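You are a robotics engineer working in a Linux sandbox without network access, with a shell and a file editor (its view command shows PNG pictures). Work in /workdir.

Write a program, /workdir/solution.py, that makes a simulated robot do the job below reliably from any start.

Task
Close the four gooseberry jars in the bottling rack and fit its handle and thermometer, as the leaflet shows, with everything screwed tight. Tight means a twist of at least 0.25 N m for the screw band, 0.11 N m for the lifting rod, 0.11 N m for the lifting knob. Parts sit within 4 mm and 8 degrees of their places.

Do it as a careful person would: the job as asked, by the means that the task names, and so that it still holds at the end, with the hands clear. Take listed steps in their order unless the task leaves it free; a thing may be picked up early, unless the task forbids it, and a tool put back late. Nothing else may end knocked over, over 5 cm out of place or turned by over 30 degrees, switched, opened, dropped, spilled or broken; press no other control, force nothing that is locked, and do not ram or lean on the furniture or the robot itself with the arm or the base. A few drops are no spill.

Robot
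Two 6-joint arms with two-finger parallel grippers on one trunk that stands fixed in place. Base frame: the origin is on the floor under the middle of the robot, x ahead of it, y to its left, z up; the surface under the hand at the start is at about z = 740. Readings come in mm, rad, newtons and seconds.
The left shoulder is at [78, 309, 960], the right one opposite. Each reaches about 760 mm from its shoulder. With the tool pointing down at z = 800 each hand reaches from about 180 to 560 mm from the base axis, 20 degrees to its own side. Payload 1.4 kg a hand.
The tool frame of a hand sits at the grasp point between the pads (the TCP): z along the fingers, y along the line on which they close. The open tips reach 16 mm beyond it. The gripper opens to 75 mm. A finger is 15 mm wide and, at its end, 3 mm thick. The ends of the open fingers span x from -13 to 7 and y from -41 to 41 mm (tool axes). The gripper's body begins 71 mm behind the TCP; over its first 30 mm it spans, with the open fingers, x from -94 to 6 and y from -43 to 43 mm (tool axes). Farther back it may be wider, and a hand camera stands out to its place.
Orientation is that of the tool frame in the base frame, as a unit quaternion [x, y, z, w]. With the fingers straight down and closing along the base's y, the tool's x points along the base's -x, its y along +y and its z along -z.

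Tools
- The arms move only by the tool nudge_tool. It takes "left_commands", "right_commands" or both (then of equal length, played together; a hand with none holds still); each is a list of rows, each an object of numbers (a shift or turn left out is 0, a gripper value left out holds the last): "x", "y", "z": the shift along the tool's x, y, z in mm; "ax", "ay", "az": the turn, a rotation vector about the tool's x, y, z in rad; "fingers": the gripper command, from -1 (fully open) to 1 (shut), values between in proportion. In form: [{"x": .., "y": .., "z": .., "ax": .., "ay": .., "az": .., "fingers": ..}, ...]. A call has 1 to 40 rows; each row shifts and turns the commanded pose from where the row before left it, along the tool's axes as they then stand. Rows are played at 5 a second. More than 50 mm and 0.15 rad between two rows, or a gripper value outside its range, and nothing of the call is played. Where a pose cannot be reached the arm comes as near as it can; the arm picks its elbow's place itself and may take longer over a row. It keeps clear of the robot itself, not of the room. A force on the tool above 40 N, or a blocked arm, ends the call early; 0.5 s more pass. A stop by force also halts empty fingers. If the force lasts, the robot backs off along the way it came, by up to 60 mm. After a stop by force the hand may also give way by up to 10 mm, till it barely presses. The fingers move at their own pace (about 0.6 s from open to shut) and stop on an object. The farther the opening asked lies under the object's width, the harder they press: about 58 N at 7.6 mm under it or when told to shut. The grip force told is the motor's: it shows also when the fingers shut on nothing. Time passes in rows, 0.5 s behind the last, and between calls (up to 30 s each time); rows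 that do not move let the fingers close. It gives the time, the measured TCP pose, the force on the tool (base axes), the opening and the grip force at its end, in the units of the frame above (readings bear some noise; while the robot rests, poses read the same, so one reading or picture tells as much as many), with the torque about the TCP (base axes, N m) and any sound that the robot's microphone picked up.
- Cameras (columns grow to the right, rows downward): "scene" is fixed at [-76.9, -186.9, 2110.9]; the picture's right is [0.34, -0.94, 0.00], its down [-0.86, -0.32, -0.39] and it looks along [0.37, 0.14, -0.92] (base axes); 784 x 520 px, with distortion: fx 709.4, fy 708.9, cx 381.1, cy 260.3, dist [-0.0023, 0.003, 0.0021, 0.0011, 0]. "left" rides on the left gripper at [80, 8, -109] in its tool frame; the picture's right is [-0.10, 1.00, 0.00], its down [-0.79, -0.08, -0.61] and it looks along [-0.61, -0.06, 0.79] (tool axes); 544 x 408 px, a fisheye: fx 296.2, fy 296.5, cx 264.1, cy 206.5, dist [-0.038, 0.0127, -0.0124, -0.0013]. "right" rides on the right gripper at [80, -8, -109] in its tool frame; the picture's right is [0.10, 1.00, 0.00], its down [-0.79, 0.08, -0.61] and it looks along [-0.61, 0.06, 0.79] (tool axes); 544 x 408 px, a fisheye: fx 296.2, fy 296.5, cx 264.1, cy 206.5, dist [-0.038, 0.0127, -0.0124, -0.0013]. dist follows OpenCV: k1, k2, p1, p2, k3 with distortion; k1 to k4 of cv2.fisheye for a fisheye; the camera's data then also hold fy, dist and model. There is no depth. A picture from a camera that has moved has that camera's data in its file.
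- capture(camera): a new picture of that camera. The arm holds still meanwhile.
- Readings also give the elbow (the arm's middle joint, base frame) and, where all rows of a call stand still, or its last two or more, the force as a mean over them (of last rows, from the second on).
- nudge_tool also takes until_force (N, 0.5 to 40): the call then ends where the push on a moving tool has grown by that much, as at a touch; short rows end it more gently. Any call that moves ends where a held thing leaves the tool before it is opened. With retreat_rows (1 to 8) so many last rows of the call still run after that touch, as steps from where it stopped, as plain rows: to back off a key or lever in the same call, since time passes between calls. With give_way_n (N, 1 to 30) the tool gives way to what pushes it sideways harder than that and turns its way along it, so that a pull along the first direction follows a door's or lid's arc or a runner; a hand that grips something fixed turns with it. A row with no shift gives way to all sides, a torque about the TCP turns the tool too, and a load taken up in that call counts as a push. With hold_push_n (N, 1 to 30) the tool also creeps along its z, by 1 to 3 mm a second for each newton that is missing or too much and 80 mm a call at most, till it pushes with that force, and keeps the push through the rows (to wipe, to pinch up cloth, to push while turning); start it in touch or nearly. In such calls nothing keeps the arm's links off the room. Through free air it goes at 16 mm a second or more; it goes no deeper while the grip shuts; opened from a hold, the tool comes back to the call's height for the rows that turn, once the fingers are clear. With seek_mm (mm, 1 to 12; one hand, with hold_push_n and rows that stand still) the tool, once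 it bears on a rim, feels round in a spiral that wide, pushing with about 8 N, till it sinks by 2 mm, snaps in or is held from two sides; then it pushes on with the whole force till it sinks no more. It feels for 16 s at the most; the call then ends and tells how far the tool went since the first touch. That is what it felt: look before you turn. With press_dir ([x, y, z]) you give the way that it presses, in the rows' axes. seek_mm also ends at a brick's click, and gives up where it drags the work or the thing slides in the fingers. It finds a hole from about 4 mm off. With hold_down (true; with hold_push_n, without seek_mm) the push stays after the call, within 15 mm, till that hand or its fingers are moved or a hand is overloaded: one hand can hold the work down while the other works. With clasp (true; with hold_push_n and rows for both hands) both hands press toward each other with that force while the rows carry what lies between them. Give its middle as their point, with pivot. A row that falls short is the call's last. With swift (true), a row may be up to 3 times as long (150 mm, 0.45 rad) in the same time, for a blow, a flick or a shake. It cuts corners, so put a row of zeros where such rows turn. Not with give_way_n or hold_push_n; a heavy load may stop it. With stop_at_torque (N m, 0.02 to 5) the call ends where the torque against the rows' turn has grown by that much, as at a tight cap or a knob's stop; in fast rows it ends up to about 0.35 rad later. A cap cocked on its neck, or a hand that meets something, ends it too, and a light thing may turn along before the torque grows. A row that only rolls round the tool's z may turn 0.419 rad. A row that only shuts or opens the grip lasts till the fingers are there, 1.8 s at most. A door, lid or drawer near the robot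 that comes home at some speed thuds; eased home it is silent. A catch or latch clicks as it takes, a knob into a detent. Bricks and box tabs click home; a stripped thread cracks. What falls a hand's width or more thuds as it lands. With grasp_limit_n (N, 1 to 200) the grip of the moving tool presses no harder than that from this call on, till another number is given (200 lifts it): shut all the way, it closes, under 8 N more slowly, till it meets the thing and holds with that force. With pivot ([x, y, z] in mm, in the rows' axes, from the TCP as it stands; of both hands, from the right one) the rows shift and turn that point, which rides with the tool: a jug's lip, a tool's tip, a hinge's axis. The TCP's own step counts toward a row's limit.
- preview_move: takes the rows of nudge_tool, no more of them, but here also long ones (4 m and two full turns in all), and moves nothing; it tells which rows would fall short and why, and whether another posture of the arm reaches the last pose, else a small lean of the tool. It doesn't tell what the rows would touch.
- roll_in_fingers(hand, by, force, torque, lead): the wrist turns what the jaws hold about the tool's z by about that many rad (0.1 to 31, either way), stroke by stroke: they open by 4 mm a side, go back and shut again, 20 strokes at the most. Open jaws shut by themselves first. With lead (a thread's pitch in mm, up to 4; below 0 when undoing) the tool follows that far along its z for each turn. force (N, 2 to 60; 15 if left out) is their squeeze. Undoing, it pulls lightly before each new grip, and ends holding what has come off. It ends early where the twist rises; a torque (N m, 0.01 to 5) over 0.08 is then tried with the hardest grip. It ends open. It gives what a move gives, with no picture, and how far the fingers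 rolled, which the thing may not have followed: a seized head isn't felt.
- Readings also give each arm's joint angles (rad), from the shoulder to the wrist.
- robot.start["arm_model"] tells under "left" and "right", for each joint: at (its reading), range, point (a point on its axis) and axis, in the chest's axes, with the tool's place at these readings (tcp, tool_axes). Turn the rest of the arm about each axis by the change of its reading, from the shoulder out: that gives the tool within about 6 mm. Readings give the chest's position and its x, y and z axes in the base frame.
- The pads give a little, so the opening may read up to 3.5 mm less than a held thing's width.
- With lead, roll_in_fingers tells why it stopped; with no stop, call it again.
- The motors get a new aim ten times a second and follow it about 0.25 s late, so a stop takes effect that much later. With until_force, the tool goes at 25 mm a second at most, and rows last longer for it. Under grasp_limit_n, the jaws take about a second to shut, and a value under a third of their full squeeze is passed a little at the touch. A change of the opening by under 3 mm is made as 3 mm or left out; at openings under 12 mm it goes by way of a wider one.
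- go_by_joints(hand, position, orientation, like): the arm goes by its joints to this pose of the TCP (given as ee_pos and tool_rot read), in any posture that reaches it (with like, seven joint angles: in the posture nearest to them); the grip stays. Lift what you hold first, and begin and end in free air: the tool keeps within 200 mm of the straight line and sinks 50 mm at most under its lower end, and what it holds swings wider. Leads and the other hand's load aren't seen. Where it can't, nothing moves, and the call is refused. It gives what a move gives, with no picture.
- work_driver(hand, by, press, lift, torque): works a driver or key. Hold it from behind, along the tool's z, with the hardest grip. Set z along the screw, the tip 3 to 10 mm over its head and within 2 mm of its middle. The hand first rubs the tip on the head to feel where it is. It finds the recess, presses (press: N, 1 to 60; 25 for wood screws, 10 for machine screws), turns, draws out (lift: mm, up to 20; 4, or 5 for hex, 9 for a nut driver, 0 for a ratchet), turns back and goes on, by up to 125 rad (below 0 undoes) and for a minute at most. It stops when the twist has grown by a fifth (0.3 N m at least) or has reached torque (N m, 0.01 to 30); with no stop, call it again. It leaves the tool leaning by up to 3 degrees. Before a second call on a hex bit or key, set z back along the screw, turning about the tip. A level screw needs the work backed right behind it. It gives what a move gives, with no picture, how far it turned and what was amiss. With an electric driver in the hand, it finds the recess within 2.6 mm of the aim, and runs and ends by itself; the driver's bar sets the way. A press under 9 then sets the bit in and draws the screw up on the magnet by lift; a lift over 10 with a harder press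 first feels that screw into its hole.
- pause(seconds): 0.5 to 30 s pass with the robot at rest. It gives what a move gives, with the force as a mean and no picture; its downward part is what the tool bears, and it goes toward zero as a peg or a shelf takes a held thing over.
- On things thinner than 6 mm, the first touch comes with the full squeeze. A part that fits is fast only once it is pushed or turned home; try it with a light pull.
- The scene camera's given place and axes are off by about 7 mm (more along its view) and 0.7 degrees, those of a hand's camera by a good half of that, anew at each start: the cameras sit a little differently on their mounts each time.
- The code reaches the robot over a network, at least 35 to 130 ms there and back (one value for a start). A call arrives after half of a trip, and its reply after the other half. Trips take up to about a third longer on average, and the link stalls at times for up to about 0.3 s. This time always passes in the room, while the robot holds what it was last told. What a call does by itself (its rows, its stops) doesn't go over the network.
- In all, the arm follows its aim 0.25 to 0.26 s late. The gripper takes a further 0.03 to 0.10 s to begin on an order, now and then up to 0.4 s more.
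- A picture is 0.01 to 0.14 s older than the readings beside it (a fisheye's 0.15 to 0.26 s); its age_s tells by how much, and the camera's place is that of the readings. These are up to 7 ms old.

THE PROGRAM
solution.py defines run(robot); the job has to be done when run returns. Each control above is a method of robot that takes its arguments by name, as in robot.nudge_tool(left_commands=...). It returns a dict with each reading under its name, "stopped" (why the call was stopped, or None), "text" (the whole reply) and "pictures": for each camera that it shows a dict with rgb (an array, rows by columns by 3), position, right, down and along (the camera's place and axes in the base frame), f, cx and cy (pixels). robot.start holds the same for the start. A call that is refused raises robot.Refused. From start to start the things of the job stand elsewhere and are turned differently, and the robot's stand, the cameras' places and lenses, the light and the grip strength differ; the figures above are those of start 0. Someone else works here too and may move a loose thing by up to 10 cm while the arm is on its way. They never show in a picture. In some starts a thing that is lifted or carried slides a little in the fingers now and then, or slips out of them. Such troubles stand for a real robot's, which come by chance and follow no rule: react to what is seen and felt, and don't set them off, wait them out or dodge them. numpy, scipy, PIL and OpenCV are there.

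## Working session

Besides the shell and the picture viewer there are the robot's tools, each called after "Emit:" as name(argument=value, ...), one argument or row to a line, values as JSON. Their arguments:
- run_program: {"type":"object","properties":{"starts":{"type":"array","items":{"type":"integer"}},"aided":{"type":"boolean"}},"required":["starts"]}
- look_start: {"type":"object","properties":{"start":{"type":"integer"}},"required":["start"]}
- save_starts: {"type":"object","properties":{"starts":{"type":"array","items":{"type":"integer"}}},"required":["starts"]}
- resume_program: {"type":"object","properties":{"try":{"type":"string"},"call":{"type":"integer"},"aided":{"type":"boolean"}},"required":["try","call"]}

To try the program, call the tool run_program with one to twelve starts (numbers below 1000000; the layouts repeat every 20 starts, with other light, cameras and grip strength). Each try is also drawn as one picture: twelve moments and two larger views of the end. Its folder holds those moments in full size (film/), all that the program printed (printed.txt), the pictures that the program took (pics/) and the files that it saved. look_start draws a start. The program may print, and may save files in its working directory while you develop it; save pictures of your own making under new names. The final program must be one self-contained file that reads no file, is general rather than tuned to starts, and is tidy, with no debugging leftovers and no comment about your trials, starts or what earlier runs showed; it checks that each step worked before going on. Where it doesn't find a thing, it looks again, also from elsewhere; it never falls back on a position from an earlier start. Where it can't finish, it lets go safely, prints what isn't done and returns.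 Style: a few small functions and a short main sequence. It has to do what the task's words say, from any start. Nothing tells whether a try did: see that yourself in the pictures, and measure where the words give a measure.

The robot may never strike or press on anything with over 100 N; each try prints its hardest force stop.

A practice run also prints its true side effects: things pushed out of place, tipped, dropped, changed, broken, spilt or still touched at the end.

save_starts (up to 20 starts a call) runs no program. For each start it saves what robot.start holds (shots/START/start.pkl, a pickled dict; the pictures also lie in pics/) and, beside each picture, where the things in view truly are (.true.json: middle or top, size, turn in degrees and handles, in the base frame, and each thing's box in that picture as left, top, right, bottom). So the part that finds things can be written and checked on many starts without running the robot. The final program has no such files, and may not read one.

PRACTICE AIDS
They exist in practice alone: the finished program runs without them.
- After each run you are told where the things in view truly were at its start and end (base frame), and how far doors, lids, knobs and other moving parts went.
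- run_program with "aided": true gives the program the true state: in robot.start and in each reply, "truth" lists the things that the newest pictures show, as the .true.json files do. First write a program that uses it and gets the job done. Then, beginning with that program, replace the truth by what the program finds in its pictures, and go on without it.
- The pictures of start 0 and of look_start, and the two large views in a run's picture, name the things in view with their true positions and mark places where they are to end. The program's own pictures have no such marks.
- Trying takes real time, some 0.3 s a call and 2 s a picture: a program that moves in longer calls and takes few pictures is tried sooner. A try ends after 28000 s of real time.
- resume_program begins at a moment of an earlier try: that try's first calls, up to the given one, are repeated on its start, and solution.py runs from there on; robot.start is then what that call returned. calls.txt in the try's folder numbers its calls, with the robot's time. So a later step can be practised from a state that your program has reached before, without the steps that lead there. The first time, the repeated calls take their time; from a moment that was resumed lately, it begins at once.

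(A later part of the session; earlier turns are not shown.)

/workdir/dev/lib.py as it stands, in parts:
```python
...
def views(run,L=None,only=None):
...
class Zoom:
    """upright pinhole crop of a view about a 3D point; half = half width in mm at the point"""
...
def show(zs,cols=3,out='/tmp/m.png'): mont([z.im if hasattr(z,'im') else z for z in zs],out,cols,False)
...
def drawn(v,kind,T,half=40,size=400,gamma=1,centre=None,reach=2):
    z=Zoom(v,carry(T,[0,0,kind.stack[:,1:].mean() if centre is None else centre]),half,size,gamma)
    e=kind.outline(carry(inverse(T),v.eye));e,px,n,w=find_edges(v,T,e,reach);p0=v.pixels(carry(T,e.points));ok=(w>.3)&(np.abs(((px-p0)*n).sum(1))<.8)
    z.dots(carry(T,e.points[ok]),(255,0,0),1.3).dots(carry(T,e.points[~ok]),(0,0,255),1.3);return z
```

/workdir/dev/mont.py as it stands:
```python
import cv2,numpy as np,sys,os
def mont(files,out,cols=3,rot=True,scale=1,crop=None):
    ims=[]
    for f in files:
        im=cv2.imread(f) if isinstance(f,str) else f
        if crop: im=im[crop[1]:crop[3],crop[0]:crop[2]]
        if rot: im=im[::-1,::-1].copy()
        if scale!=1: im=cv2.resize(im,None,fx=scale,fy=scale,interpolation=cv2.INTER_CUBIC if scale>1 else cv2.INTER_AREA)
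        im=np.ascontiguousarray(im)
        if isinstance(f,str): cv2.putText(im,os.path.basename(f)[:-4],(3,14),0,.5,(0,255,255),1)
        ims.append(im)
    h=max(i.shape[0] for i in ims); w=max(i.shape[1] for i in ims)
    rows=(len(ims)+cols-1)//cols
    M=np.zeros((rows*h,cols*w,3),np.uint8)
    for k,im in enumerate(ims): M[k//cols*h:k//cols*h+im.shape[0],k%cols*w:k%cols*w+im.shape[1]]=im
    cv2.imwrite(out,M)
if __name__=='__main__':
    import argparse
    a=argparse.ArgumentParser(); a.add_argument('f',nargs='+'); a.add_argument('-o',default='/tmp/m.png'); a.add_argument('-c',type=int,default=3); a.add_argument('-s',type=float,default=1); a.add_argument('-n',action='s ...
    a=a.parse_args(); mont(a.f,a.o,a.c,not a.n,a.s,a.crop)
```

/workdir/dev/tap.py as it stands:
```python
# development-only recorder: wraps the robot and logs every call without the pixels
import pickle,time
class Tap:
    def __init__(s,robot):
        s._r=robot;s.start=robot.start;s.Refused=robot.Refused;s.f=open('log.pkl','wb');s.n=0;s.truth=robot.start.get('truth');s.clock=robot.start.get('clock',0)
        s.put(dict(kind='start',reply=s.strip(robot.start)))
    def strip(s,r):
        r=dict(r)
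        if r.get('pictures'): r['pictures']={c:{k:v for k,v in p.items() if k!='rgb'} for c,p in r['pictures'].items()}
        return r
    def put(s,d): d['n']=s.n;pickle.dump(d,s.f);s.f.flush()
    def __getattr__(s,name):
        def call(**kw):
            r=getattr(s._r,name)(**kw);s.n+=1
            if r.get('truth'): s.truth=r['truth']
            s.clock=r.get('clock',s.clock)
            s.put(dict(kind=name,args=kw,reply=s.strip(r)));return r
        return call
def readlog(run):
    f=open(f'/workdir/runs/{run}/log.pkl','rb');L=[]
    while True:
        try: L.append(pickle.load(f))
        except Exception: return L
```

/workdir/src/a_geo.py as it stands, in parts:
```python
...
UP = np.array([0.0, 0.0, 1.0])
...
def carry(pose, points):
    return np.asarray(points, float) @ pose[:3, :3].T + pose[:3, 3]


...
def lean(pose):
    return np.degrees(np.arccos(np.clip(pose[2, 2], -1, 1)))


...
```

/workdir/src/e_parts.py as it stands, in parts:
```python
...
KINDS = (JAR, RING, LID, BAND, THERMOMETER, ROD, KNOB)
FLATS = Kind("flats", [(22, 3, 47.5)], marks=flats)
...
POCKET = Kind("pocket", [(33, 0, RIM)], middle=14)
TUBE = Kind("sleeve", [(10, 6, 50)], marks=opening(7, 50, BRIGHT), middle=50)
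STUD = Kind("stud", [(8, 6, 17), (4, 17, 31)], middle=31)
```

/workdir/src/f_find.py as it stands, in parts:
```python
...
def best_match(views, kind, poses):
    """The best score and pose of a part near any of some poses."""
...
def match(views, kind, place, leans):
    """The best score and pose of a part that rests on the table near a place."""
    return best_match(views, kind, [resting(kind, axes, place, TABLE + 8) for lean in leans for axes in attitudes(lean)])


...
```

Emit:
run_program(
  starts=[4,1,9],
  aided=true,
)

```text
start 4: the program ran to its end; ended at 1392 s after 1103 calls; force stops 0; side effects: none; picture: runs/035_start4/film.png
truly, at the start (base frame, mm): bottling rack middle [410.0, 50.0, 765.0], turned -90.0 degrees; gooseberry jar middle [439.0, -321.0, 776.0], turned -50.0 degrees; rubber ring middle [285.0, 235.0, 764.0], turned -90.0 degrees; glass lid middle [255.0, 94.0, 751.0], turned 39.0 degrees; gooseberry jar middle [616.0, -123.0, 776.0], turned -180.0 degrees; rubber ring middle [360.0, 235.0, 764.0], turned -90.0 degrees; glass lid middle [360.0, 310.0, 761.0], turned -90.0 degrees; gooseberry jar middle [316.0, -339.0, 776.0], turned -113.0 degrees; rubber ring middle [435.0, 235.0, 764.0], turned -90.0 degrees; glass lid middle [435.0, 310.0, 761.0], turned -90.0 degrees; gooseberry jar middle [552.0, 40.0, 776.0], turned -106.0 degrees; rubber ring middle [510.0, 235.0, 764.0], turned -90.0 degrees; glass lid middle [546.0, 456.0, 751.0], turned 119.0 degrees; bottling thermometer middle [510.0, 385.0, 821.0], turned -90.0 degrees; screw band middle [263.0, -27.0, 750.0], turned -57.0 degrees; screw band middle [355.0, -251.0, 760.0], turned -83.0 degrees
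truly, at the end (base frame, mm): bottling rack middle [392.0, 19.0, 765.0], turned -91.0 degrees; gooseberry jar middle [439.0, -321.0, 776.0], turned -50.0 degrees; rubber ring middle [285.0, 235.0, 764.0], turned -90.0 degrees; glass lid middle [255.0, 94.0, 751.0], turned 39.0 degrees; gooseberry jar middle [616.0, -123.0, 776.0], turned -180.0 degrees; rubber ring middle [360.0, 235.0, 764.0], turned -90.0 degrees; glass lid middle [360.0, 310.0, 761.0], turned -90.0 degrees; gooseberry jar middle [316.0, -339.0, 776.0], turned -113.0 degrees; rubber ring middle [435.0, 235.0, 764.0], turned -90.0 degrees; glass lid middle [435.0, 310.0, 761.0], turned -90.0 degrees; gooseberry jar middle [552.0, 40.0, 776.0], turned -106.0 degrees; rubber ring middle [510.0, 235.0, 764.0], turned -90.0 degrees; glass lid middle [546.0, 456.0, 751.0], turned 119.0 degrees; bottling thermometer middle [510.0, 385.0, 821.0], turned -90.0 degrees; screw band middle [263.0, -27.0, 750.0], turned -57.0 degrees; screw band middle [355.0, -251.0, 760.0], turned -83.0 degrees
  4.8] w 19.0
 960  1225    press -2 from [-0.6  0.6 12.1] to [-0.7  0.6  7.3] F [ 3.3 -3.3  4.8] w 19.0
 968  1234    press -2 from [-0.8 -0.1 11.4] to [-1.   0.2  6.6] F [ 1.2 -1.   4.5] w 19.0
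 976  1243    press -2 from [ 0.7 -0.7 11.5] to [-0.2  0.3  6.8] F [ 2.5 -2.   4.8] w 19.0
 984  1252    press -2 from [-0.8  0.5 11.4] to [ 0.1 -0.4  7.3] F [ 2.6 -1.   4.7] w 19.0
 992  1260    press -2 from [ 0.  -0.1 12.3] to [ 1.1 -1.   6.8] F [ 1.6 -1.1  3.3] w 19.0
 999  1268    press -2 from [-0.2  0.2 12.1] to [-1.3  0.1  6.8] F [ 1.4 -0.9  4.7] w 19.0
1007  1277    press -2 from [-0.3  0.5 11.6] to [-0.1  0.5  7.1] F [ 2.  -1.4  4.8] w 19.0
1015  1286    press -2 from [ 0.3 -0.4 10.8] to [ 0.2 -0.2  6.3] F [ 0.9 -0.5  4.3] w 19.0
Trying again: the rod does not go in.
1018  1290   load w 19.0 pad [-0.9  0.2  9.4] [-0.3 -0.1 -0.3][ 0.1 -0.6  0. ] shares [66 66 29 38 34 33]
1022  1294    press -4 from [-0.7  1.3  5.2] to [-0.4 -0.7 -3.1] F [ 2.  -4.4 -1.6] w 19.0
1023  1296    press -8 from [-0.4 -0.7 -3.1] to [-0.8 -1.1 -6.5] F [ 0.1 -0.2 -2.2] w 19.0
1024  1297    press -13 from [-0.8 -1.1 -6.5] to [-0.7 -1.6 -7.6] F [ 1.1 -2.6  1.5] w 19.0
1031  1306 inspect rod l [306.  -93.3 739.8] lean 0.4 yaw 7 moved [-0.8  4.  -2.5] score 0.28 
1033  1309   refine [ 0.4  0.1 -0.6][-0.   0.1 -0. ] score 0.23 share 0.46 
1040  1317   at l pitch 5 [-0.1  0.6  0.8][ 0.3  0.1 -0.1] F [-0.9  1.6 -0.2]
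1044  1322   load w 19.4 pad [ 0.2  0.  10.3] [0.5 0.  0.6][-0.1  0.2  0. ] shares [36 36 29 39 40 29]
1046  1325   load w 19.4 pad [ 0.4  0.2 10.6] [0.2 0.2 0.3][-0.  -0.3  0. ] shares [42 42 30 47 37 25]
1046  1325   aim [409.9  45.5 763. ] [0. 0. 0.] share 0.29
1053  1333    press -2 from [-0.3  0.8 11. ] to [ 1.1 -0.5  3.4] F [ 1.  -0.3  1.1] w 19.4
1061  1342    press -2 from [-0.2 -0.  13.4] to [ 0.4 -0.2  3.3] F [ 1.2 -1.5  1.5] w 19.4
1067  1349    press -2 from [ 0.1  0.1 12.2] to [ 0.8 -0.4  2.8] F [-0.4 -0.1  2.1] w 19.4
1075  1358    press -2 from [-0.3  0.6 13. ] to [-0.4  0.8  3. ] F [-0.6  0.8  0.3] w 19.4
1083  1367    press -2 from [-0.9  0.1 12.4] to [ 0.6 -0.4  3. ] F [ 0.9 -1.5  2.9] w 19.4
1091  1376    press -2 from [-0.9  0.1 11.7] to [-1.9  0.9  2.9] F [0.1 0.  2.1] w 19.4
1098  1384    press -2 from [ 0.   0.3 11.7] to [ 0.2 -0.   2.4] F [0.7 0.7 1.8] w 19.4
1102  1387   refine [ 0.1  0.2 -0.2][-0.2 -0.   0. ] score -0.14 share 0.24 
Trying again: the rod does not sit right.
1102  1387 FAILED a rod could not be fitted
All done.
1103  1392 end cpu 63

start 1: the program ran to its end; ended at 709 s after 455 calls; force stops 0; side effects: none; picture: runs/035_start1/film.png
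truly, at the start (base frame, mm): bottling rack middle [434.0, -58.0, 765.0], turned -98.0 degrees; gooseberry jar middle [262.0, -171.0, 782.0], turned -166.0 degrees; rubber ring middle [285.0, 135.0, 764.0], turned -90.0 degrees; glass lid middle [318.0, 343.0, 752.0], turned 130.0 degrees; gooseberry jar middle [353.0, -240.0, 786.0], turned -104.0 degrees; rubber ring middle [360.0, 135.0, 764.0], turned -90.0 degrees; glass lid middle [360.0, 210.0, 761.0], turned -90.0 degrees; gooseberry jar middle [433.0, -239.0, 786.0], turned -70.0 degrees; rubber ring middle [435.0, 135.0, 764.0], turned -90.0 degrees; glass lid middle [435.0, 210.0, 761.0], turned -90.0 degrees; gooseberry jar middle [599.0, -204.0, 776.0], turned -85.0 degrees; rubber ring middle [510.0, 135.0, 764.0], turned -90.0 degrees; glass lid middle [568.0, 129.0, 752.0], turned 2.0 degrees; bottling thermometer middle [510.0, 285.0, 821.0], turned -90.0 degrees; screw band middle [244.0, -272.0, 760.0], turned -175.0 degrees; screw band middle [353.0, -336.0, 760.0], turned -90.0 degrees
truly, at the end (base frame, mm): bottling rack middle [434.0, -58.0, 765.0], turned -98.0 degrees; gooseberry jar middle [262.0, -171.0, 782.0], turned -166.0 degrees; rubber ring middle [285.0, 135.0, 764.0], turned -90.0 degrees; glass lid middle [318.0, 343.0, 752.0], turned 130.0 degrees; gooseberry jar middle [353.0, -240.0, 786.0], turned -104.0 degrees; rubber ring middle [360.0, 135.0, 764.0], turned -90.0 degrees; glass lid middle [360.0, 210.0, 761.0], turned -90.0 degrees; gooseberry jar middle [475.0, -111.0, 784.0], turned -38.0 degrees; rubber ring middle [435.0, 135.0, 764.0], turned -90.0 degrees; glass lid middle [435.0, 210.0, 761.0], turned -90.0 degrees; gooseberry jar middle [599.0, -204.0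, 776.0], turned -85.0 degrees; rubber ring middle [510.0, 135.0, 764.0], turned -90.0 degrees; glass lid middle [568.0, 129.0, 752.0], turned 2.0 degrees; bottling thermometer middle [510.0, 285.0, 821.0], turned -90.0 degrees; screw band middle [244.0, -272.0, 760.0], turned -175.0 degrees; screw band middle [353.0, -336.0, 760.0], turned -90.0 degrees
ng again: the jar is not where it was.
 119   232 inspect jar r [ 433.2 -244.2  751.9] lean 1.4 yaw 21 moved [ 0.8 -0.2  1.4] score 0.25 truth[433.0, -239.0, 786.0]750.0 y-70.0 t0
 121   234   refine [ 0.2 -0.2 -0. ][-0.2 -0.3 -0. ] score 0.21 share 0.40 truth[433.0, -239.0, 786.0]750.0 y-70.0 t0
 129   243   at r pitch 5 [ 0.4  0.1 -0.3][-0.   0.1  0.1] F [ 0.6 -0.5 -0.3]
 133   247   load w 52.0 pad [ 2.  -0.2 12.5] [-0.  -0.2  0.4][-0.5  1.3  0.1] shares [26 26 22 15 21 16]
 135   250   load w 52.0 pad [ 1.6 -0.5 12.6] [-0.4 -0.2  0.1][-0.1 -0.3  0. ] shares [34 34 28 25 20 19]
 135   250   aim [ 473.7 -115.   748. ] [1.  1.  0.5] share 0.97
 142   258    press 13 from [ 1.9  0.1 25.5] to [ 1.1 -0.9 13.7] F [-1.6 -1.1 -3. ] w 52.0
 143   259    press -2 from [ 1.1 -0.9 13.7] to [ 1.8 -0.5  0.8] F [ 0.3 -0.5 -0.3] w 52.0
 147   263   refine [-0.4 -0.6 -0.7][-2.   0.1 -0.2] score 0.13 share 0.30 truth[475.0, -111.0, 784.0]748.0 y-38.0 t0
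Trying again: the jar does not sit right.
Trying again: the jar is not where it was.
Trying again: the jar is not where it was.
Trying again: the jar is not where it was.
 159   281 FAILED a jar could not be fitted
 159   281 == jar cpu 51
Trying again: the jar is not where it was.
Trying again: the jar is not where it was.
Trying again: the jar is not where it was.
Trying again: the jar is not where it was.
Trying again: the jar is not where it was.
Trying again: the jar is not where it was.
Trying again: the jar is not where it was.
Trying again: the jar is not where it was.
 257   422 FAILED a jar could not be fitted
 257   422 == jar cpu 72
Trying again: the jar is not where it was.
Trying again: the jar is not where it was.
Trying again: the jar is not where it was.
Trying again: the jar is not where it was.
Trying again: the jar is not where it was.
Trying again: the jar is not where it was.
Trying again: the jar is not where it was.
Trying again: the jar is not where it was.
 356   564 FAILED a jar could not be fitted
 356   564 == jar cpu 92
Trying again: the jar is not where it was.
Trying again: the jar is not where it was.
Trying again: the jar is not where it was.
Trying again: the jar is not where it was.
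Trying again: the jar is not where it was.
Trying again: the jar is not where it was.
Trying again: the jar is not where it was.
Trying again: the jar is not where it was.
 454   705 FAILED a jar could not be fitted
 454   705 == thermometer cpu 113
 454   705 == rod cpu 113
All done.
 455   709 end cpu 113

start 9: the program ran to its end; ended at 691 s after 426 calls; force stops 0; side effects: none; picture: runs/035_start9/film.png
truly, at the start (base frame, mm): bottling rack middle [440.0, 59.0, 765.0], turned -103.0 degrees; gooseberry jar middle [494.0, -106.0, 786.0], turned 134.0 degrees; rubber ring middle [335.0, 235.0, 764.0], turned -90.0 degrees; glass lid middle [313.0, 443.0, 755.0], turned -100.0 degrees; gooseberry jar middle [605.0, -59.0, 776.0], turned -102.0 degrees; rubber ring middle [410.0, 235.0, 764.0], turned -90.0 degrees; glass lid middle [410.0, 310.0, 761.0], turned -90.0 degrees; gooseberry jar middle [624.0, -149.0, 782.0], turned -136.0 degrees; rubber ring middle [485.0, 235.0, 764.0], turned -90.0 degrees; glass lid middle [485.0, 310.0, 761.0], turned -90.0 degrees; gooseberry jar middle [499.0, -314.0, 780.0], turned 121.0 degrees; rubber ring middle [560.0, 235.0, 764.0], turned -90.0 degrees; glass lid middle [544.0, 481.0, 751.0], turned 104.0 degrees; bottling thermometer middle [560.0, 385.0, 821.0], turned -90.0 degrees; screw band middle [315.0, -247.0, 760.0], turned 148.0 degrees; screw band middle [410.0, -233.0, 760.0], turned -90.0 degrees
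truly, at the end (base frame, mm): bottling rack middle [440.0, 59.0, 765.0], turned -103.0 degrees; gooseberry jar middle [494.0, -106.0, 786.0], turned 134.0 degrees; rubber ring middle [335.0, 235.0, 764.0], turned -90.0 degrees; glass lid middle [313.0, 443.0, 755.0], turned -100.0 degrees; gooseberry jar middle [605.0, -59.0, 776.0], turned -102.0 degrees; rubber ring middle [410.0, 235.0, 764.0], turned -90.0 degrees; glass lid middle [410.0, 310.0, 761.0], turned -90.0 degrees; gooseberry jar middle [624.0, -149.0, 782.0], turned -136.0 degrees; rubber ring middle [485.0, 235.0, 764.0], turned -90.0 degrees; glass lid middle [485.0, 310.0, 761.0], turned -90.0 degrees; gooseberry jar middle [499.0, -314.0, 780.0], turned 121.0 degrees; rubber ring middle [560.0, 235.0, 764.0], turned -90.0 degrees; glass lid middle [544.0, 481.0, 751.0], turned 104.0 degrees; bottling thermometer middle [560.0, 385.0, 821.0], turned -90.0 degrees; screw band middle [315.0, -247.0, 760.0], turned 148.0 degrees; screw band middle [410.0, -233.0, 760.0], turned -90.0 degrees
  66   142 rack [438.3  58. ] -12.9 cpu 34 rin(485,234,1) rin(409,234,3) rin(559,234,1) rin(334,234,1) lid(544,480,4) lid(486,310,4) lid(410,309,5) lid(312,442,29) ban(489,-235,3) ban(567,-236,4) ban(409,-235,4) ban(313,-249,4) jar(498,-315,11) jar(621,-153,14) jar(603,-62,0) jar(491,-108,2) the(559,383,1) rod(410,383,0) kno(481,404,3)
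  66   142 == jar cpu 34
Trying again: the jar is not where it was.
Trying again: the jar is not where it was.
Trying again: the jar is not where it was.
Trying again: the jar is not where it was.
Trying again: the jar is not where it was.
Trying again: the jar is not where it was.
Trying again: the jar is not where it was.
Trying again: the jar is not where it was.
 131   262 FAILED a jar could not be fitted
 131   262 == jar cpu 48
Trying again: the jar is not where it was.
Trying again: the jar is not where it was.
Trying again: the jar is not where it was.
Trying again: the jar is not where it was.
Trying again: the jar is not where it was.
Trying again: the jar is not where it was.
Trying again: the jar is not where it was.
Trying again: the jar is not where it was.
 229   402 FAILED a jar could not be fitted
 229   402 == jar cpu 67
Trying again: the jar is not where it was.
Trying again: the jar is not where it was.
Trying again: the jar is not where it was.
Trying again: the jar is not where it was.
Trying again: the jar is not where it was.
Trying again: the jar is not where it was.
Trying again: the jar is not where it was.
Trying again: the jar is not where it was.
 327   545 FAILED a jar could not be fitted
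 327   545 == jar cpu 88
Trying again: the jar is not where it was.
Trying again: the jar is not where it was.
Trying again: the jar is not where it was.
Trying again: the jar is not where it was.
Trying again: the jar is not where it was.
Trying again: the jar is not where it was.
Trying again: the jar is not where it was.
Trying again: the jar is not where it was.
 425   686 FAILED a jar could not be fitted
 425   686 == thermometer cpu 108
 425   686 == rod cpu 108
All done.
 426   691 end cpu 108
```

```bash
cd /workdir; cut -c1-190 runs/035_start4/printed.txt | head -90
```

```text
  66   147 rack [409.9  45.5] -0.3 cpu 36 rin(436,230,1) rin(511,230,1) rin(361,231,1) rin(285,232,2) lid(436,305,5) lid(361,306,9) lid(255,90,1) lid(547,451,0) ban(263,-31,3) ban(434,-246,3
  66   147 == jar cpu 36
  66   147 == jar cpu 36
  66   147 == jar cpu 36
  66   147 == jar cpu 36
  66   147 == thermometer cpu 36
Trying again: the thermometer is not where it was.
Trying again: the thermometer is not where it was.
Trying again: the thermometer is not where it was.
Trying again: no thermometer is to be seen.
Trying again: no thermometer is to be seen.
Trying again: no thermometer is to be seen.
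Trying again: no thermometer is to be seen.
Trying again: no thermometer is to be seen.
 304   464 FAILED a thermometer could not be fitted
 304   464 == rod cpu 45
 308   472 inspect rod l [363.5 380.2 747.5] lean 0.3 yaw 0 moved [ 0.8 -1.   0.9] score 0.28 
 310   474   refine [-0.1  0.   0.1][-0.  -0.1  0. ] score 0.07 share 0.54 
Trying again: the rod has been moved.
 346   519 inspect rod l [364.1 379.8 746.9] lean 0.4 yaw 0 moved [ 0.6 -1.1 -2.8] score 0.30 
 348   522   refine [-0.   0.   0.1][ 0. -0.  0.] score 0.28 share 0.56 
 353   528   at l pitch 0 [-0.1  0.3 -0.7][ 0.2 -0.   0.2] F [-0.3  0.5  0.7]
 357   532   load w 18.9 pad [ 1.6  0.1 11. ] [-0.7  0.1  0.3][-0.3 -0.3 -0. ] shares [69 69 30 41 57 32]
 359   536   load w 18.9 pad [ 2.3  0.1 11.6] [ 0.7 -0.   0.5][ 0.1 -0.   0. ] shares [69 69 41 39 68 39]
 359   536   aim [409.9  45.5 763. ] [ 0.2 -1.9  0. ] share 0.77
 366   545    press -2 from [-1.7  0.7 11.9] to [0.2 0.7 5. ] F [ 2.1 -1.5  1.6] w 18.9
 374   554    press -2 from [-0.9  0.7 12. ] to [ 1.  -0.6  5.3] F [ 3.6 -1.4  4.5] w 18.9
 382   562    press -2 from [-0.5  0.8 11.1] to [-0.9  1.1  5.4] F [ 1.7 -1.8  2. ] w 18.9
 390   571    press -2 from [-0.2  0.2 11.8] to [-1.   0.9 10.3] F [-3.1  2.3  2.2] w 18.9
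 397   579    press -2 from [-0.1  0.3 11.9] to [0.4 0.1 5.1] F [ 1.5 -0.8  3.4] w 18.9
 405   588    press -2 from [-1.1  0.6 12.1] to [-0.6  0.2 10.5] F [ 2.  -2.4  7.3] w 18.9
 413   597    press -2 from [-1.7  1.  10.7] to [-1.9  1.2  4.6] F [ 3.4 -2.2  5.1] w 18.9
 421   605    press -2 from [ 0.8 -0.1 13.6] to [ 0.2 -0.  10.5] F [ 2.7 -3.3  7.1] w 18.9
 427   612    press -2 from [-0.4 -0.1 11.9] to [ 0.5 -0.6 10.6] F [ 2.3 -1.4  6.3] w 18.9
 435   621    press -2 from [-1.4  1.4 11.8] to [ 0.7 -0.6  5.3] F [ 2.1 -2.1  1.8] w 18.9
 443   630    press -2 from [-0.6  0.1 11.6] to [-1.2  0.7 10. ] F [ 0.8 -0.4  8.6] w 18.9
Trying again: the rod does not go in.
 446   633   load w 18.9 pad [ 2.   0.1 11.6] [-0.3 -0.   0.1][ 0.  -0.2  0. ] shares [59 59 26 33 52 26]
 450   638    press -4 from [-0.2  0.7  7.2] to [-0.1 -1.1 -4.1] F [ 2.2 -1.2 -0.3] w 18.9
 451   639    press -8 from [-0.1 -1.1 -4.1] to [-0.7 -0.8 -8.4] F [-0.5 -0.6 -0.5] w 18.9
 452   641    press -13 from [-0.7 -0.8 -8.4] to [ -0.1  -1.  -10.8] F [0.  0.2 1.8] w 18.9
 459   651 inspect rod l [409.4 161.9 738.5] lean 0.4 yaw 0 moved [-0.7  1.9 -0.7] score 0.32 
 461   654   refine [-0.  -0.2  1.4][-0.1 -0.1  0. ] score 0.32 share 0.65 
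 467   661   at l pitch 0 [-0.2  0.3 -0.2][ 0.1 -0.  -0.2] F [1.2 0.3 0.2]
 471   665   load w 19.0 pad [-0.9  0.1  9.9] [-0.3  0.1  0.3][ 0.2 -0.8  0. ] shares [56 56 25 32 54 30]
 473   668   load w 19.0 pad [-1.   0.1 10.1] [-0.1  0.   0.2][-0. -0. -0.] shares [50 50 38 39 46 36]
 473   668   aim [409.9  45.5 763. ] [ 0.2  0.5 -0. ] share 0.35
 480   676    press -2 from [-0.3  0.3 12.7] to [-0.2  0.4  6.8] F [ 0.5 -0.3  4.8] w 19.0
 488   685    press -2 from [ 0.3  0.2 11.2] to [-0.9  0.8  7.3] F [ 2.6 -2.   4.3] w 19.0
 496   694    press -2 from [-0.2  0.6 11.1] to [-0.5  0.1  7.4] F [ 1.9 -1.8  3.2] w 19.0
 504   702    press -2 from [ 0.  -1.3 12.1] to [ 0.4 -1.5  6.9] F [ 0.9 -1.7  2.9] w 19.0
 512   711    press -2 from [-0.3 -0.2 10.8] to [-0.3 -0.4  6.6] F [ 1.  -1.3  4. ] w 19.0
 520   720    press -2 from [-0.3 -0.6 12.3] to [ 0.9 -1.3  7.1] F [ 3.9 -3.4  3. ] w 19.0
 528   729    press -2 from [-0.9  0.2 10.6] to [-1.3  1.   6.8] F [ 1.1 -1.9  4.1] w 19.0
 536   738    press -2 from [-1.1 -0.  13.2] to [-0.6 -0.5  7.1] F [ 2.  -1.7  4.4] w 19.0
 544   746    press -2 from [-1.9  0.9 10. ] to [-2.1  1.   6.6] F [-0.1 -0.2  4.8] w 19.0
 552   755    press -2 from [-0.7  0.5 11.3] to [-0.2 -0.1  7. ] F [ 2.7 -2.6  5.1] w 19.0
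 560   764    press -2 from [-1.3  0.6 11. ] to [-0.3 -0.3  6.8] F [ 2.4 -2.8  4.8] w 19.0
Trying again: the rod does not go in.
 563   767   load w 19.0 pad [-2.2  0.2  9.8] [-1.2  0.1 -0.2][-0.1 -0.3 -0. ] shares [62 62 29 35 47 33]
 566   771    press -4 from [-0.7  0.   7.2] to [-1.5  0.6 -4.2] F [-0.8 -0.2 -0.7] w 19.0
 567   772    press -8 from [-1.5  0.6 -4.2] to [-1.9  0.8 -8.7] F [-0.8  0.3 -1.2] w 19.0
 568   773    press -13 from [-1.9  0.8 -8.7] to [ -1.7   1.  -10.9] F [ 2.5 -1.2  0.6] w 19.0
 575   783 inspect rod l [406.8 165.9 739.8] lean 0.2 yaw 0 moved [-1.3  1.5  0.7] score 0.36 
 577   786   refine [-0.  -0.   0.2][-0.1 -0.   0. ] score 0.30 share 0.57 
 584   794   at l pitch 0 [-0.7  0.1  0.2][ 0.   0.1 -0. ] F [1.2 0.1 0.1]
 588   798   load w 18.9 pad [-0.6  0.1 12.7] [-0.9  0.1 -0.3][ 0.2 -0.1  0. ] shares [67 67 29 32 58 30]
 590   801   load w 18.9 pad [-0.6  0.2 12.7] [-0.1  0.  -0. ][-0.  -0.1  0. ] shares [62 62 39 32 56 33]
 590   801   aim [409.9  45.5 763. ] [ 0.3 -0.4  0. ] share 0.44
 597   809    press -2 from [-0.1  0.6 11.8] to [-0.6  0.6  7.9] F [ 2.5 -2.   4.3] w 18.9
 605   818    press -2 from [ 0.2 -0.9 12.9] to [ 0.8 -2.4  7.7] F [ 3.1 -1.9  3.2] w 18.9
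 612   826    press -2 from [-0.   0.1 11.9] to [-1.2  0.6  7.5] F [-1.1  0.1  1.9] w 18.9
 620   835    press -2 from [-1.2  0.4 11.5] to [-1.8  0.8  7.6] F [ 1.4 -1.9  4.1] w 18.9
 628   844    press -2 from [ 0.2 -0.5 13.9] to [-0.6 -1.   8. ] F [ 0.7 -0.8  1.6] w 18.9
 636   853    press -2 from [-0.1 -0.4 11.8] to [ 0.2 -1.   7.3] F [-1.2  1.1  3.1] w 18.9
 644   862    press -2 from [-0.9  0.8 11.6] to [-0.1  0.5  7.9] F [ 1.2 -1.4  3.3] w 18.9
 652   870    press -2 from [-0.6  1.1  8.6] to [-0.1  0.3  7.5] F [ 2.2 -3.1  5.3] w 18.9
 660   879    press -2 from [-0.4 -0.1 11.3] to [-0.2 -0.7  7.9] F [ 2.8 -2.   5.1] w 18.9
 668   888    press -2 from [-2.1  1.5  8.7] to [-2.6  1.9  7.5] F [ 1.3 -2.1  3.2] w 18.9
 676   897    press -2 from [ 0.3 -0.8 12.6] to [ 0.6 -0.8  7.4] F [-0.3 -0.9  2.9] w 18.9
Trying again: the rod does not go in.
 679   900   load w 18.9 pad [-1.   0.2 12.6] [-0.3 -0.  -0.1][-0.2 -0.8 -0. ] shares [68 68 30 40 46 24]
 681   902    press -4 from [ 0.  -0.2  8.3] to [ 0.3 -0.2 -2.9] F [ 0.3 -0.3 -2. ] w 18.9
 682   904    press -8 from [ 0.3 -0.2 -2.9] to [ 0.5 -0.2 -7.1] F [-0.5 -0.4 -0.9] w 18.9
 683   905    press -13 from [ 0.5 -0.2 -7.1] to [ 1.1 -0.5 -9.9] F [-0.1 -0.2  2.3] w 18.9
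 690   915 inspect rod l [409.  164.3 739.5] lean 0.3 yaw 0 moved [-0.5  1.8 -0.5] score 0.37 
 692   918   refine [ 0.  -0.   0.2][-0. -0.  0.] score 0.31 share 0.69 
 697   924   at l pitch 0 [-0.2 -0.2 -0.3][ 0.1  0.2 -0.2] F [-0.1  1.6  0.7]
 701   928   load w 19.0 pad [-0.6  0.2  9. ] [-0.7  0.2 -0.2][ 0.  -0.2  0. ] shares [64 64 31 33 50 28]
 703   931   load w 19.0 pad [-0.7  0.2  9.1] [-0.1  0.1  0.1][-0.  -0.1 -0. ] shares [60 60 39 39 52 39]
```

View /workdir/runs/035_start4/film.png

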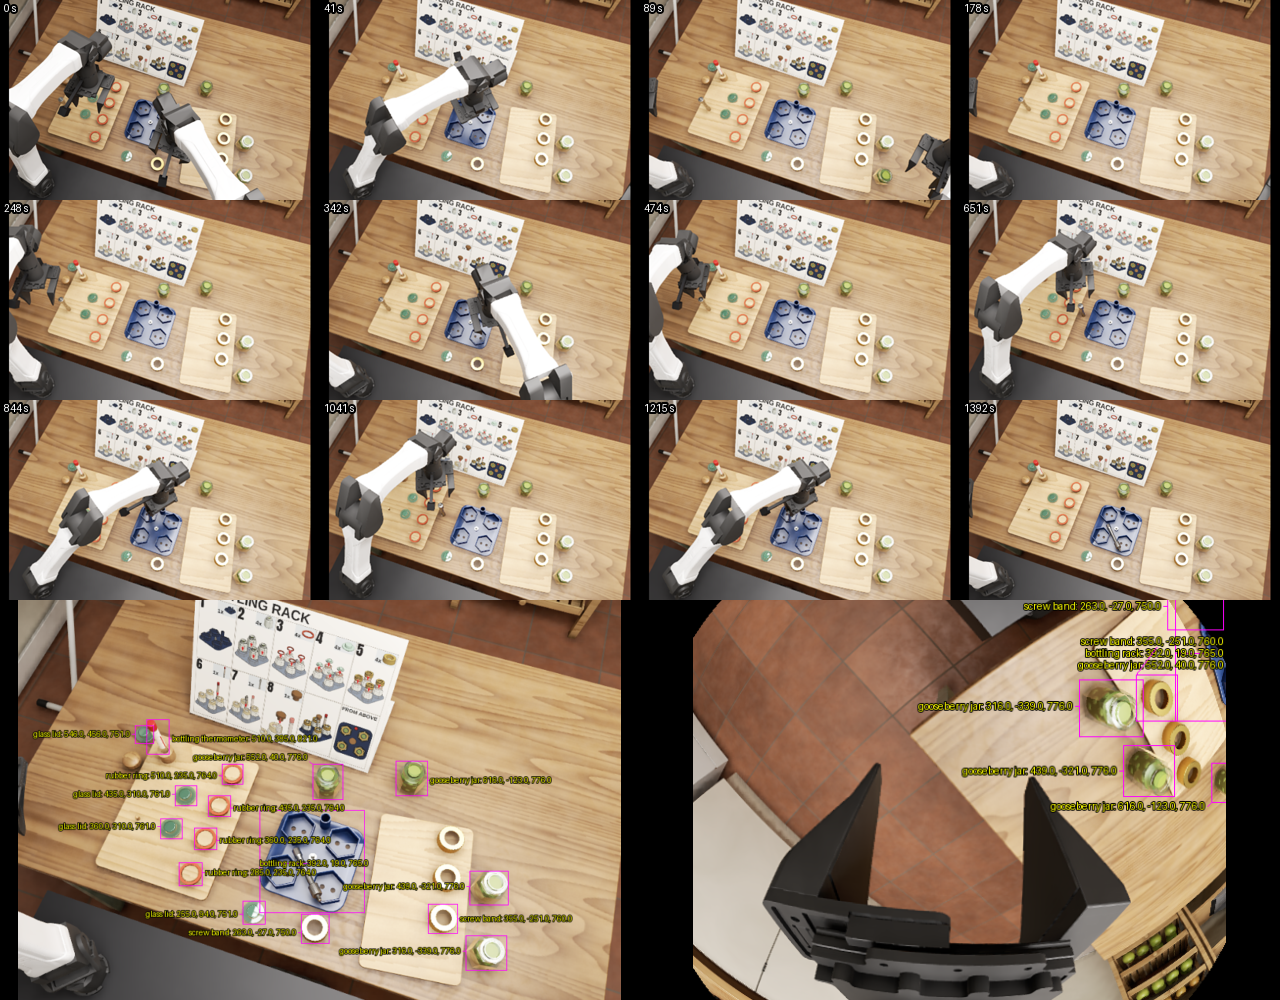

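```bash
cd /workdir/dev; cat > /tmp/a.py <<'E'
import sys;sys.path.insert(0,'/workdir/dev')
from lib import *
L=readlog('035_start4');last=None
for d in L:
    if d['kind']=='capture':
        t=[t for t in d['reply'].get('truth') or [] if 'rack' in t['name']]
        if t and (t[0]['centre'],t[0]['yaw'])!=last: last=(t[0]['centre'],t[0]['yaw']);print(d['n'],last)
E
python /tmp/a.py; grep -v "press" ../runs/035_start4/printed.txt | tail -32 | cut -c1-150; sed -n 355,372p ../runs/035_start4/calls.txt | cut -c1-150
```

```text
3 ([410.0, 50.0, 765.0], -90.0)
471 ([392.0, 19.0, 765.0], -91.0)
 701   928   load w 19.0 pad [-0.6  0.2  9. ] [-0.7  0.2 -0.2][ 0.  -0.2  0. ] shares [64 64 31 33 50 28]
 703   931   load w 19.0 pad [-0.7  0.2  9.1] [-0.1  0.1  0.1][-0.  -0.1 -0. ] shares [60 60 39 39 52 39]
 703   931   aim [409.9  45.5 763. ] [-0.2 -0.4  0. ] share 0.31
Trying again: the rod does not go in.
 787  1024   load w 19.0 pad [-0.2  0.2  9.7] [0.4 0.  0.6][-0.1 -0.6 -0. ] shares [73 73 30 33 67 28]
 800  1041 inspect rod l [411.6 162.  740.3] lean 0.3 yaw 0 moved [-0.4  1.5 -1.2] score 0.33 
 802  1045   refine [ 0.  -0.2  0.1][-0. -0.  0.] score 0.25 share 0.61 
 810  1054   at l pitch 0 [-0.8  0.7  0.5][0.2 0.1 0.3] F [-1.5 -0.3  0.6]
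 814  1058   load w 18.9 pad [ 0.7  0.1 10.4] [-0.4  0.1 -0. ][ 0.2 -0.2  0. ] shares [62 62 38 36 60 34]
 816  1060   load w 18.9 pad [ 0.7  0.1 10.3] [-0.  -0.  -0.1][-0.   0.1  0. ] shares [62 62 43 42 58 35]
 816  1060   aim [409.9  45.5 763. ] [-1.1 -0.5 -0. ] share 0.44
Trying again: the rod does not go in.
 906  1160   load w 18.9 pad [ 0.4  0.1 10.2] [-0.3 -0.1 -0.1][-0.2 -0.5 -0. ] shares [68 68 27 37 63 27]
 917  1176 inspect rod l [408.  161.8 739.6] lean 0.3 yaw 0 moved [ 0.3  0.9 -0.9] score 0.36 
 919  1179   refine [ 0.  -0.   0.2][-0.1 -0.   0. ] score 0.32 share 0.69 
 925  1186   at l pitch 0 [-0.2  0.1  0.2][-0.1  0.1  0.4] F [0.6 0.  1.1]
 929  1190   load w 19.0 pad [ 0.3  0.1 10. ] [-0.3  0.1  0.1][-0.  -0.7  0. ] shares [57 57 32 33 45 28]
 931  1192   load w 19.0 pad [-0.6  0.2  9.6] [-0.9  0.1 -0.4][-0.   0.6  0. ] shares [62 62 29 34 52 39]
 931  1192   aim [409.9  45.5 763. ] [ 0.2 -0.4  0. ] share 0.42
Trying again: the rod does not go in.
1018  1290   load w 19.0 pad [-0.9  0.2  9.4] [-0.3 -0.1 -0.3][ 0.1 -0.6  0. ] shares [66 66 29 38 34 33]
1031  1306 inspect rod l [306.  -93.3 739.8] lean 0.4 yaw 7 moved [-0.8  4.  -2.5] score 0.28 
1033  1309   refine [ 0.4  0.1 -0.6][-0.   0.1 -0. ] score 0.23 share 0.46 
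1040  1317   at l pitch 5 [-0.1  0.6  0.8][ 0.3  0.1 -0.1] F [-0.9  1.6 -0.2]
1044  1322   load w 19.4 pad [ 0.2  0.  10.3] [0.5 0.  0.6][-0.1  0.2  0. ] shares [36 36 29 39 40 29]
1046  1325   load w 19.4 pad [ 0.4  0.2 10.6] [0.2 0.2 0.3][-0.  -0.3  0. ] shares [42 42 30 47 37 25]
1046  1325   aim [409.9  45.5 763. ] [0. 0. 0.] share 0.29
1102  1387   refine [ 0.1  0.2 -0.2][-0.2 -0.   0. ] score -0.14 share 0.24 
Trying again: the rod does not sit right.
1102  1387 FAILED a rod could not be fitted
All done.
1103  1392 end cpu 63
355 530.9 s nudge_tool
356 532.0 s nudge_tool
357 532.3 s capture
358 536.3 s nudge_tool
359 536.5 s capture
360 537.6 s nudge_tool
361 538.7 s nudge_tool
362 539.9 s nudge_tool
363 541.0 s nudge_tool
364 542.1 s nudge_tool
365 543.2 s nudge_tool
366 544.8 s nudge_tool
367 545.7 s nudge_tool
368 546.6 s nudge_tool
369 547.7 s nudge_tool
370 548.7 s nudge_tool
371 549.8 s nudge_tool
372 550.9 s nudge_tool
```

```bash
cd /workdir/dev; cat > /tmp/a.py <<'E'
import sys;sys.path.insert(0,'/workdir/dev')
from lib import *
L=readlog('035_start4')
print([(d['n'],[t['centre'][:2] for t in d['reply'].get('truth') or [] if 'rack' in t['name']]) for d in L if d['kind']=='capture' and 355<d['n']<480])
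for d in L:
    if d['kind']=='nudge_tool' and 443<d['n']<474: r=d['reply'];print(d['n'],r['clock'],r['left_ee_pos'],r['left_contact_force'],len(d['args']['left_commands']))
E
python /tmp/a.py
cat >> lib.py <<'E'
KD={k.name:k for k in KINDS+(POCKET,TUBE,STUD,FLATS)}
def notes(run,what=None,part=None,L=None):
    return [d for d in L or readlog(run) if d['kind']=='note' and (what is None or d['what']==what) and (part is None or d.get('part')==part)]
def viewmap(run,L=None,ns=None):
    return {v.n:v for v in views(run,L,None if ns is None else (lambda d:d['n'] in ns))}
E
cat > /tmp/b.py <<'E'
import sys;sys.path.insert(0,'/workdir/dev')
from lib import *
Z=[]
for run,part in(('035_start4','thermometer'),('035_start9','jar'),('035_start1','jar')):
    L=readlog(run);d=notes(run,'inspect',part,L)[0];ns=[x['n'] for x in L if x['kind']=='view' and x['n']<=d['n']][-2:];V=list(viewmap(run,L,ns).values());k=KD[part]
    s,p=max(match(V,k,carry(d['pose'],k.middle*UP),k.leans),best_match(V,k,[d['pose']]),key=lambda t:t[0]);print(s,p[:3,3],lean(p),d['pose'][:3,3])
    Z+=[drawn(v,k,p,45,330,centre=k.middle-10) for v in V]+[Zoom(V[0],carry(p,(k.middle-10)*UP),45,330)]
show(Z,3)
E
python /tmp/b.py
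```

```text
[(357, [[410.0, 50.0]]), (359, [[410.0, 50.0]]), (446, [[410.0, 50.0]]), (457, [[410.0, 50.0]]), (459, [[410.0, 50.0]]), (461, [[410.0, 50.0]]), (471, [[392.0, 19.0]]), (473, [[392.0, 19.0]])]
444 630.4 [404.8, 21.3, 896.3] [-1.1, 1.2, -1.7] 1
445 633.0 [408.6, 151.2, 893.2] [-0.2, -0.3, -1.6] 9
447 634.5 [409.1, 152.7, 870.6] [-0.4, -0.3, -0.9] 2
448 635.5 [410.8, 148.9, 870.2] [0.3, -0.6, -0.9] 2
449 636.6 [410.0, 149.2, 870.8] [-0.9, 0.6, -1.7] 2
450 638.0 [409.9, 147.2, 859.5] [2.2, -1.2, -0.3] 4
451 639.3 [409.9, 148.9, 855.1] [-0.5, -0.6, -0.5] 3
452 640.6 [410.3, 148.3, 852.8] [0.0, 0.2, 1.8] 3
453 641.8 [409.3, 148.3, 853.1] [-0.8, -0.4, 0.0] 3
454 642.9 [410.9, 148.9, 867.3] [4.1, -2.1, -0.8] 2
455 644.4 [410.9, 147.2, 904.0] [-0.3, -0.2, -1.5] 4
456 646.9 [408.4, 150.5, 935.6] [1.0, 0.2, 0.5] 7
458 650.6 [413.8, 157.7, 931.8] [-1.8, -0.5, -0.7] 14
460 654.2 [407.9, 147.2, 894.0] [-0.3, -0.9, 0.4] 9
462 655.8 [409.2, 149.3, 869.8] [2.3, -1.3, 0.4] 3
463 656.9 [407.1, 150.6, 864.9] [0.5, 0.6, 0.1] 2
464 658.1 [408.1, 150.8, 865.8] [1.1, -0.4, -0.3] 2
465 659.1 [408.3, 151.3, 858.4] [3.0, -1.0, -0.7] 2
466 660.2 [409.8, 152.6, 854.1] [-0.2, -1.0, 0.1] 2
467 661.3 [407.9, 150.1, 852.9] [1.2, 0.3, 0.2] 2
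468 663.2 [406.7, 150.5, 851.4] [0.4, 0.2, 0.1] 2
469 664.2 [404.9, 150.5, 859.2] [-0.6, 0.8, -1.9] 2
470 665.3 [403.3, 150.7, 866.0] [0.2, 0.6, -1.3] 2
472 667.8 [400.4, 21.6, 910.5] [-1.0, 0.4, -2.0] 8
0.1607456 [513.08 377.69 745.93] 0.866288380523655 [511.84 380.16 746.66]
0.23099972 [ 494.32 -107.56  749.36] 0.266740331710437 [ 490.43 -107.54  749.94]
0.22763334 [ 432.67 -244.57  751.47] 1.6619409578576259 [ 431.89 -244.25  750.84]
```

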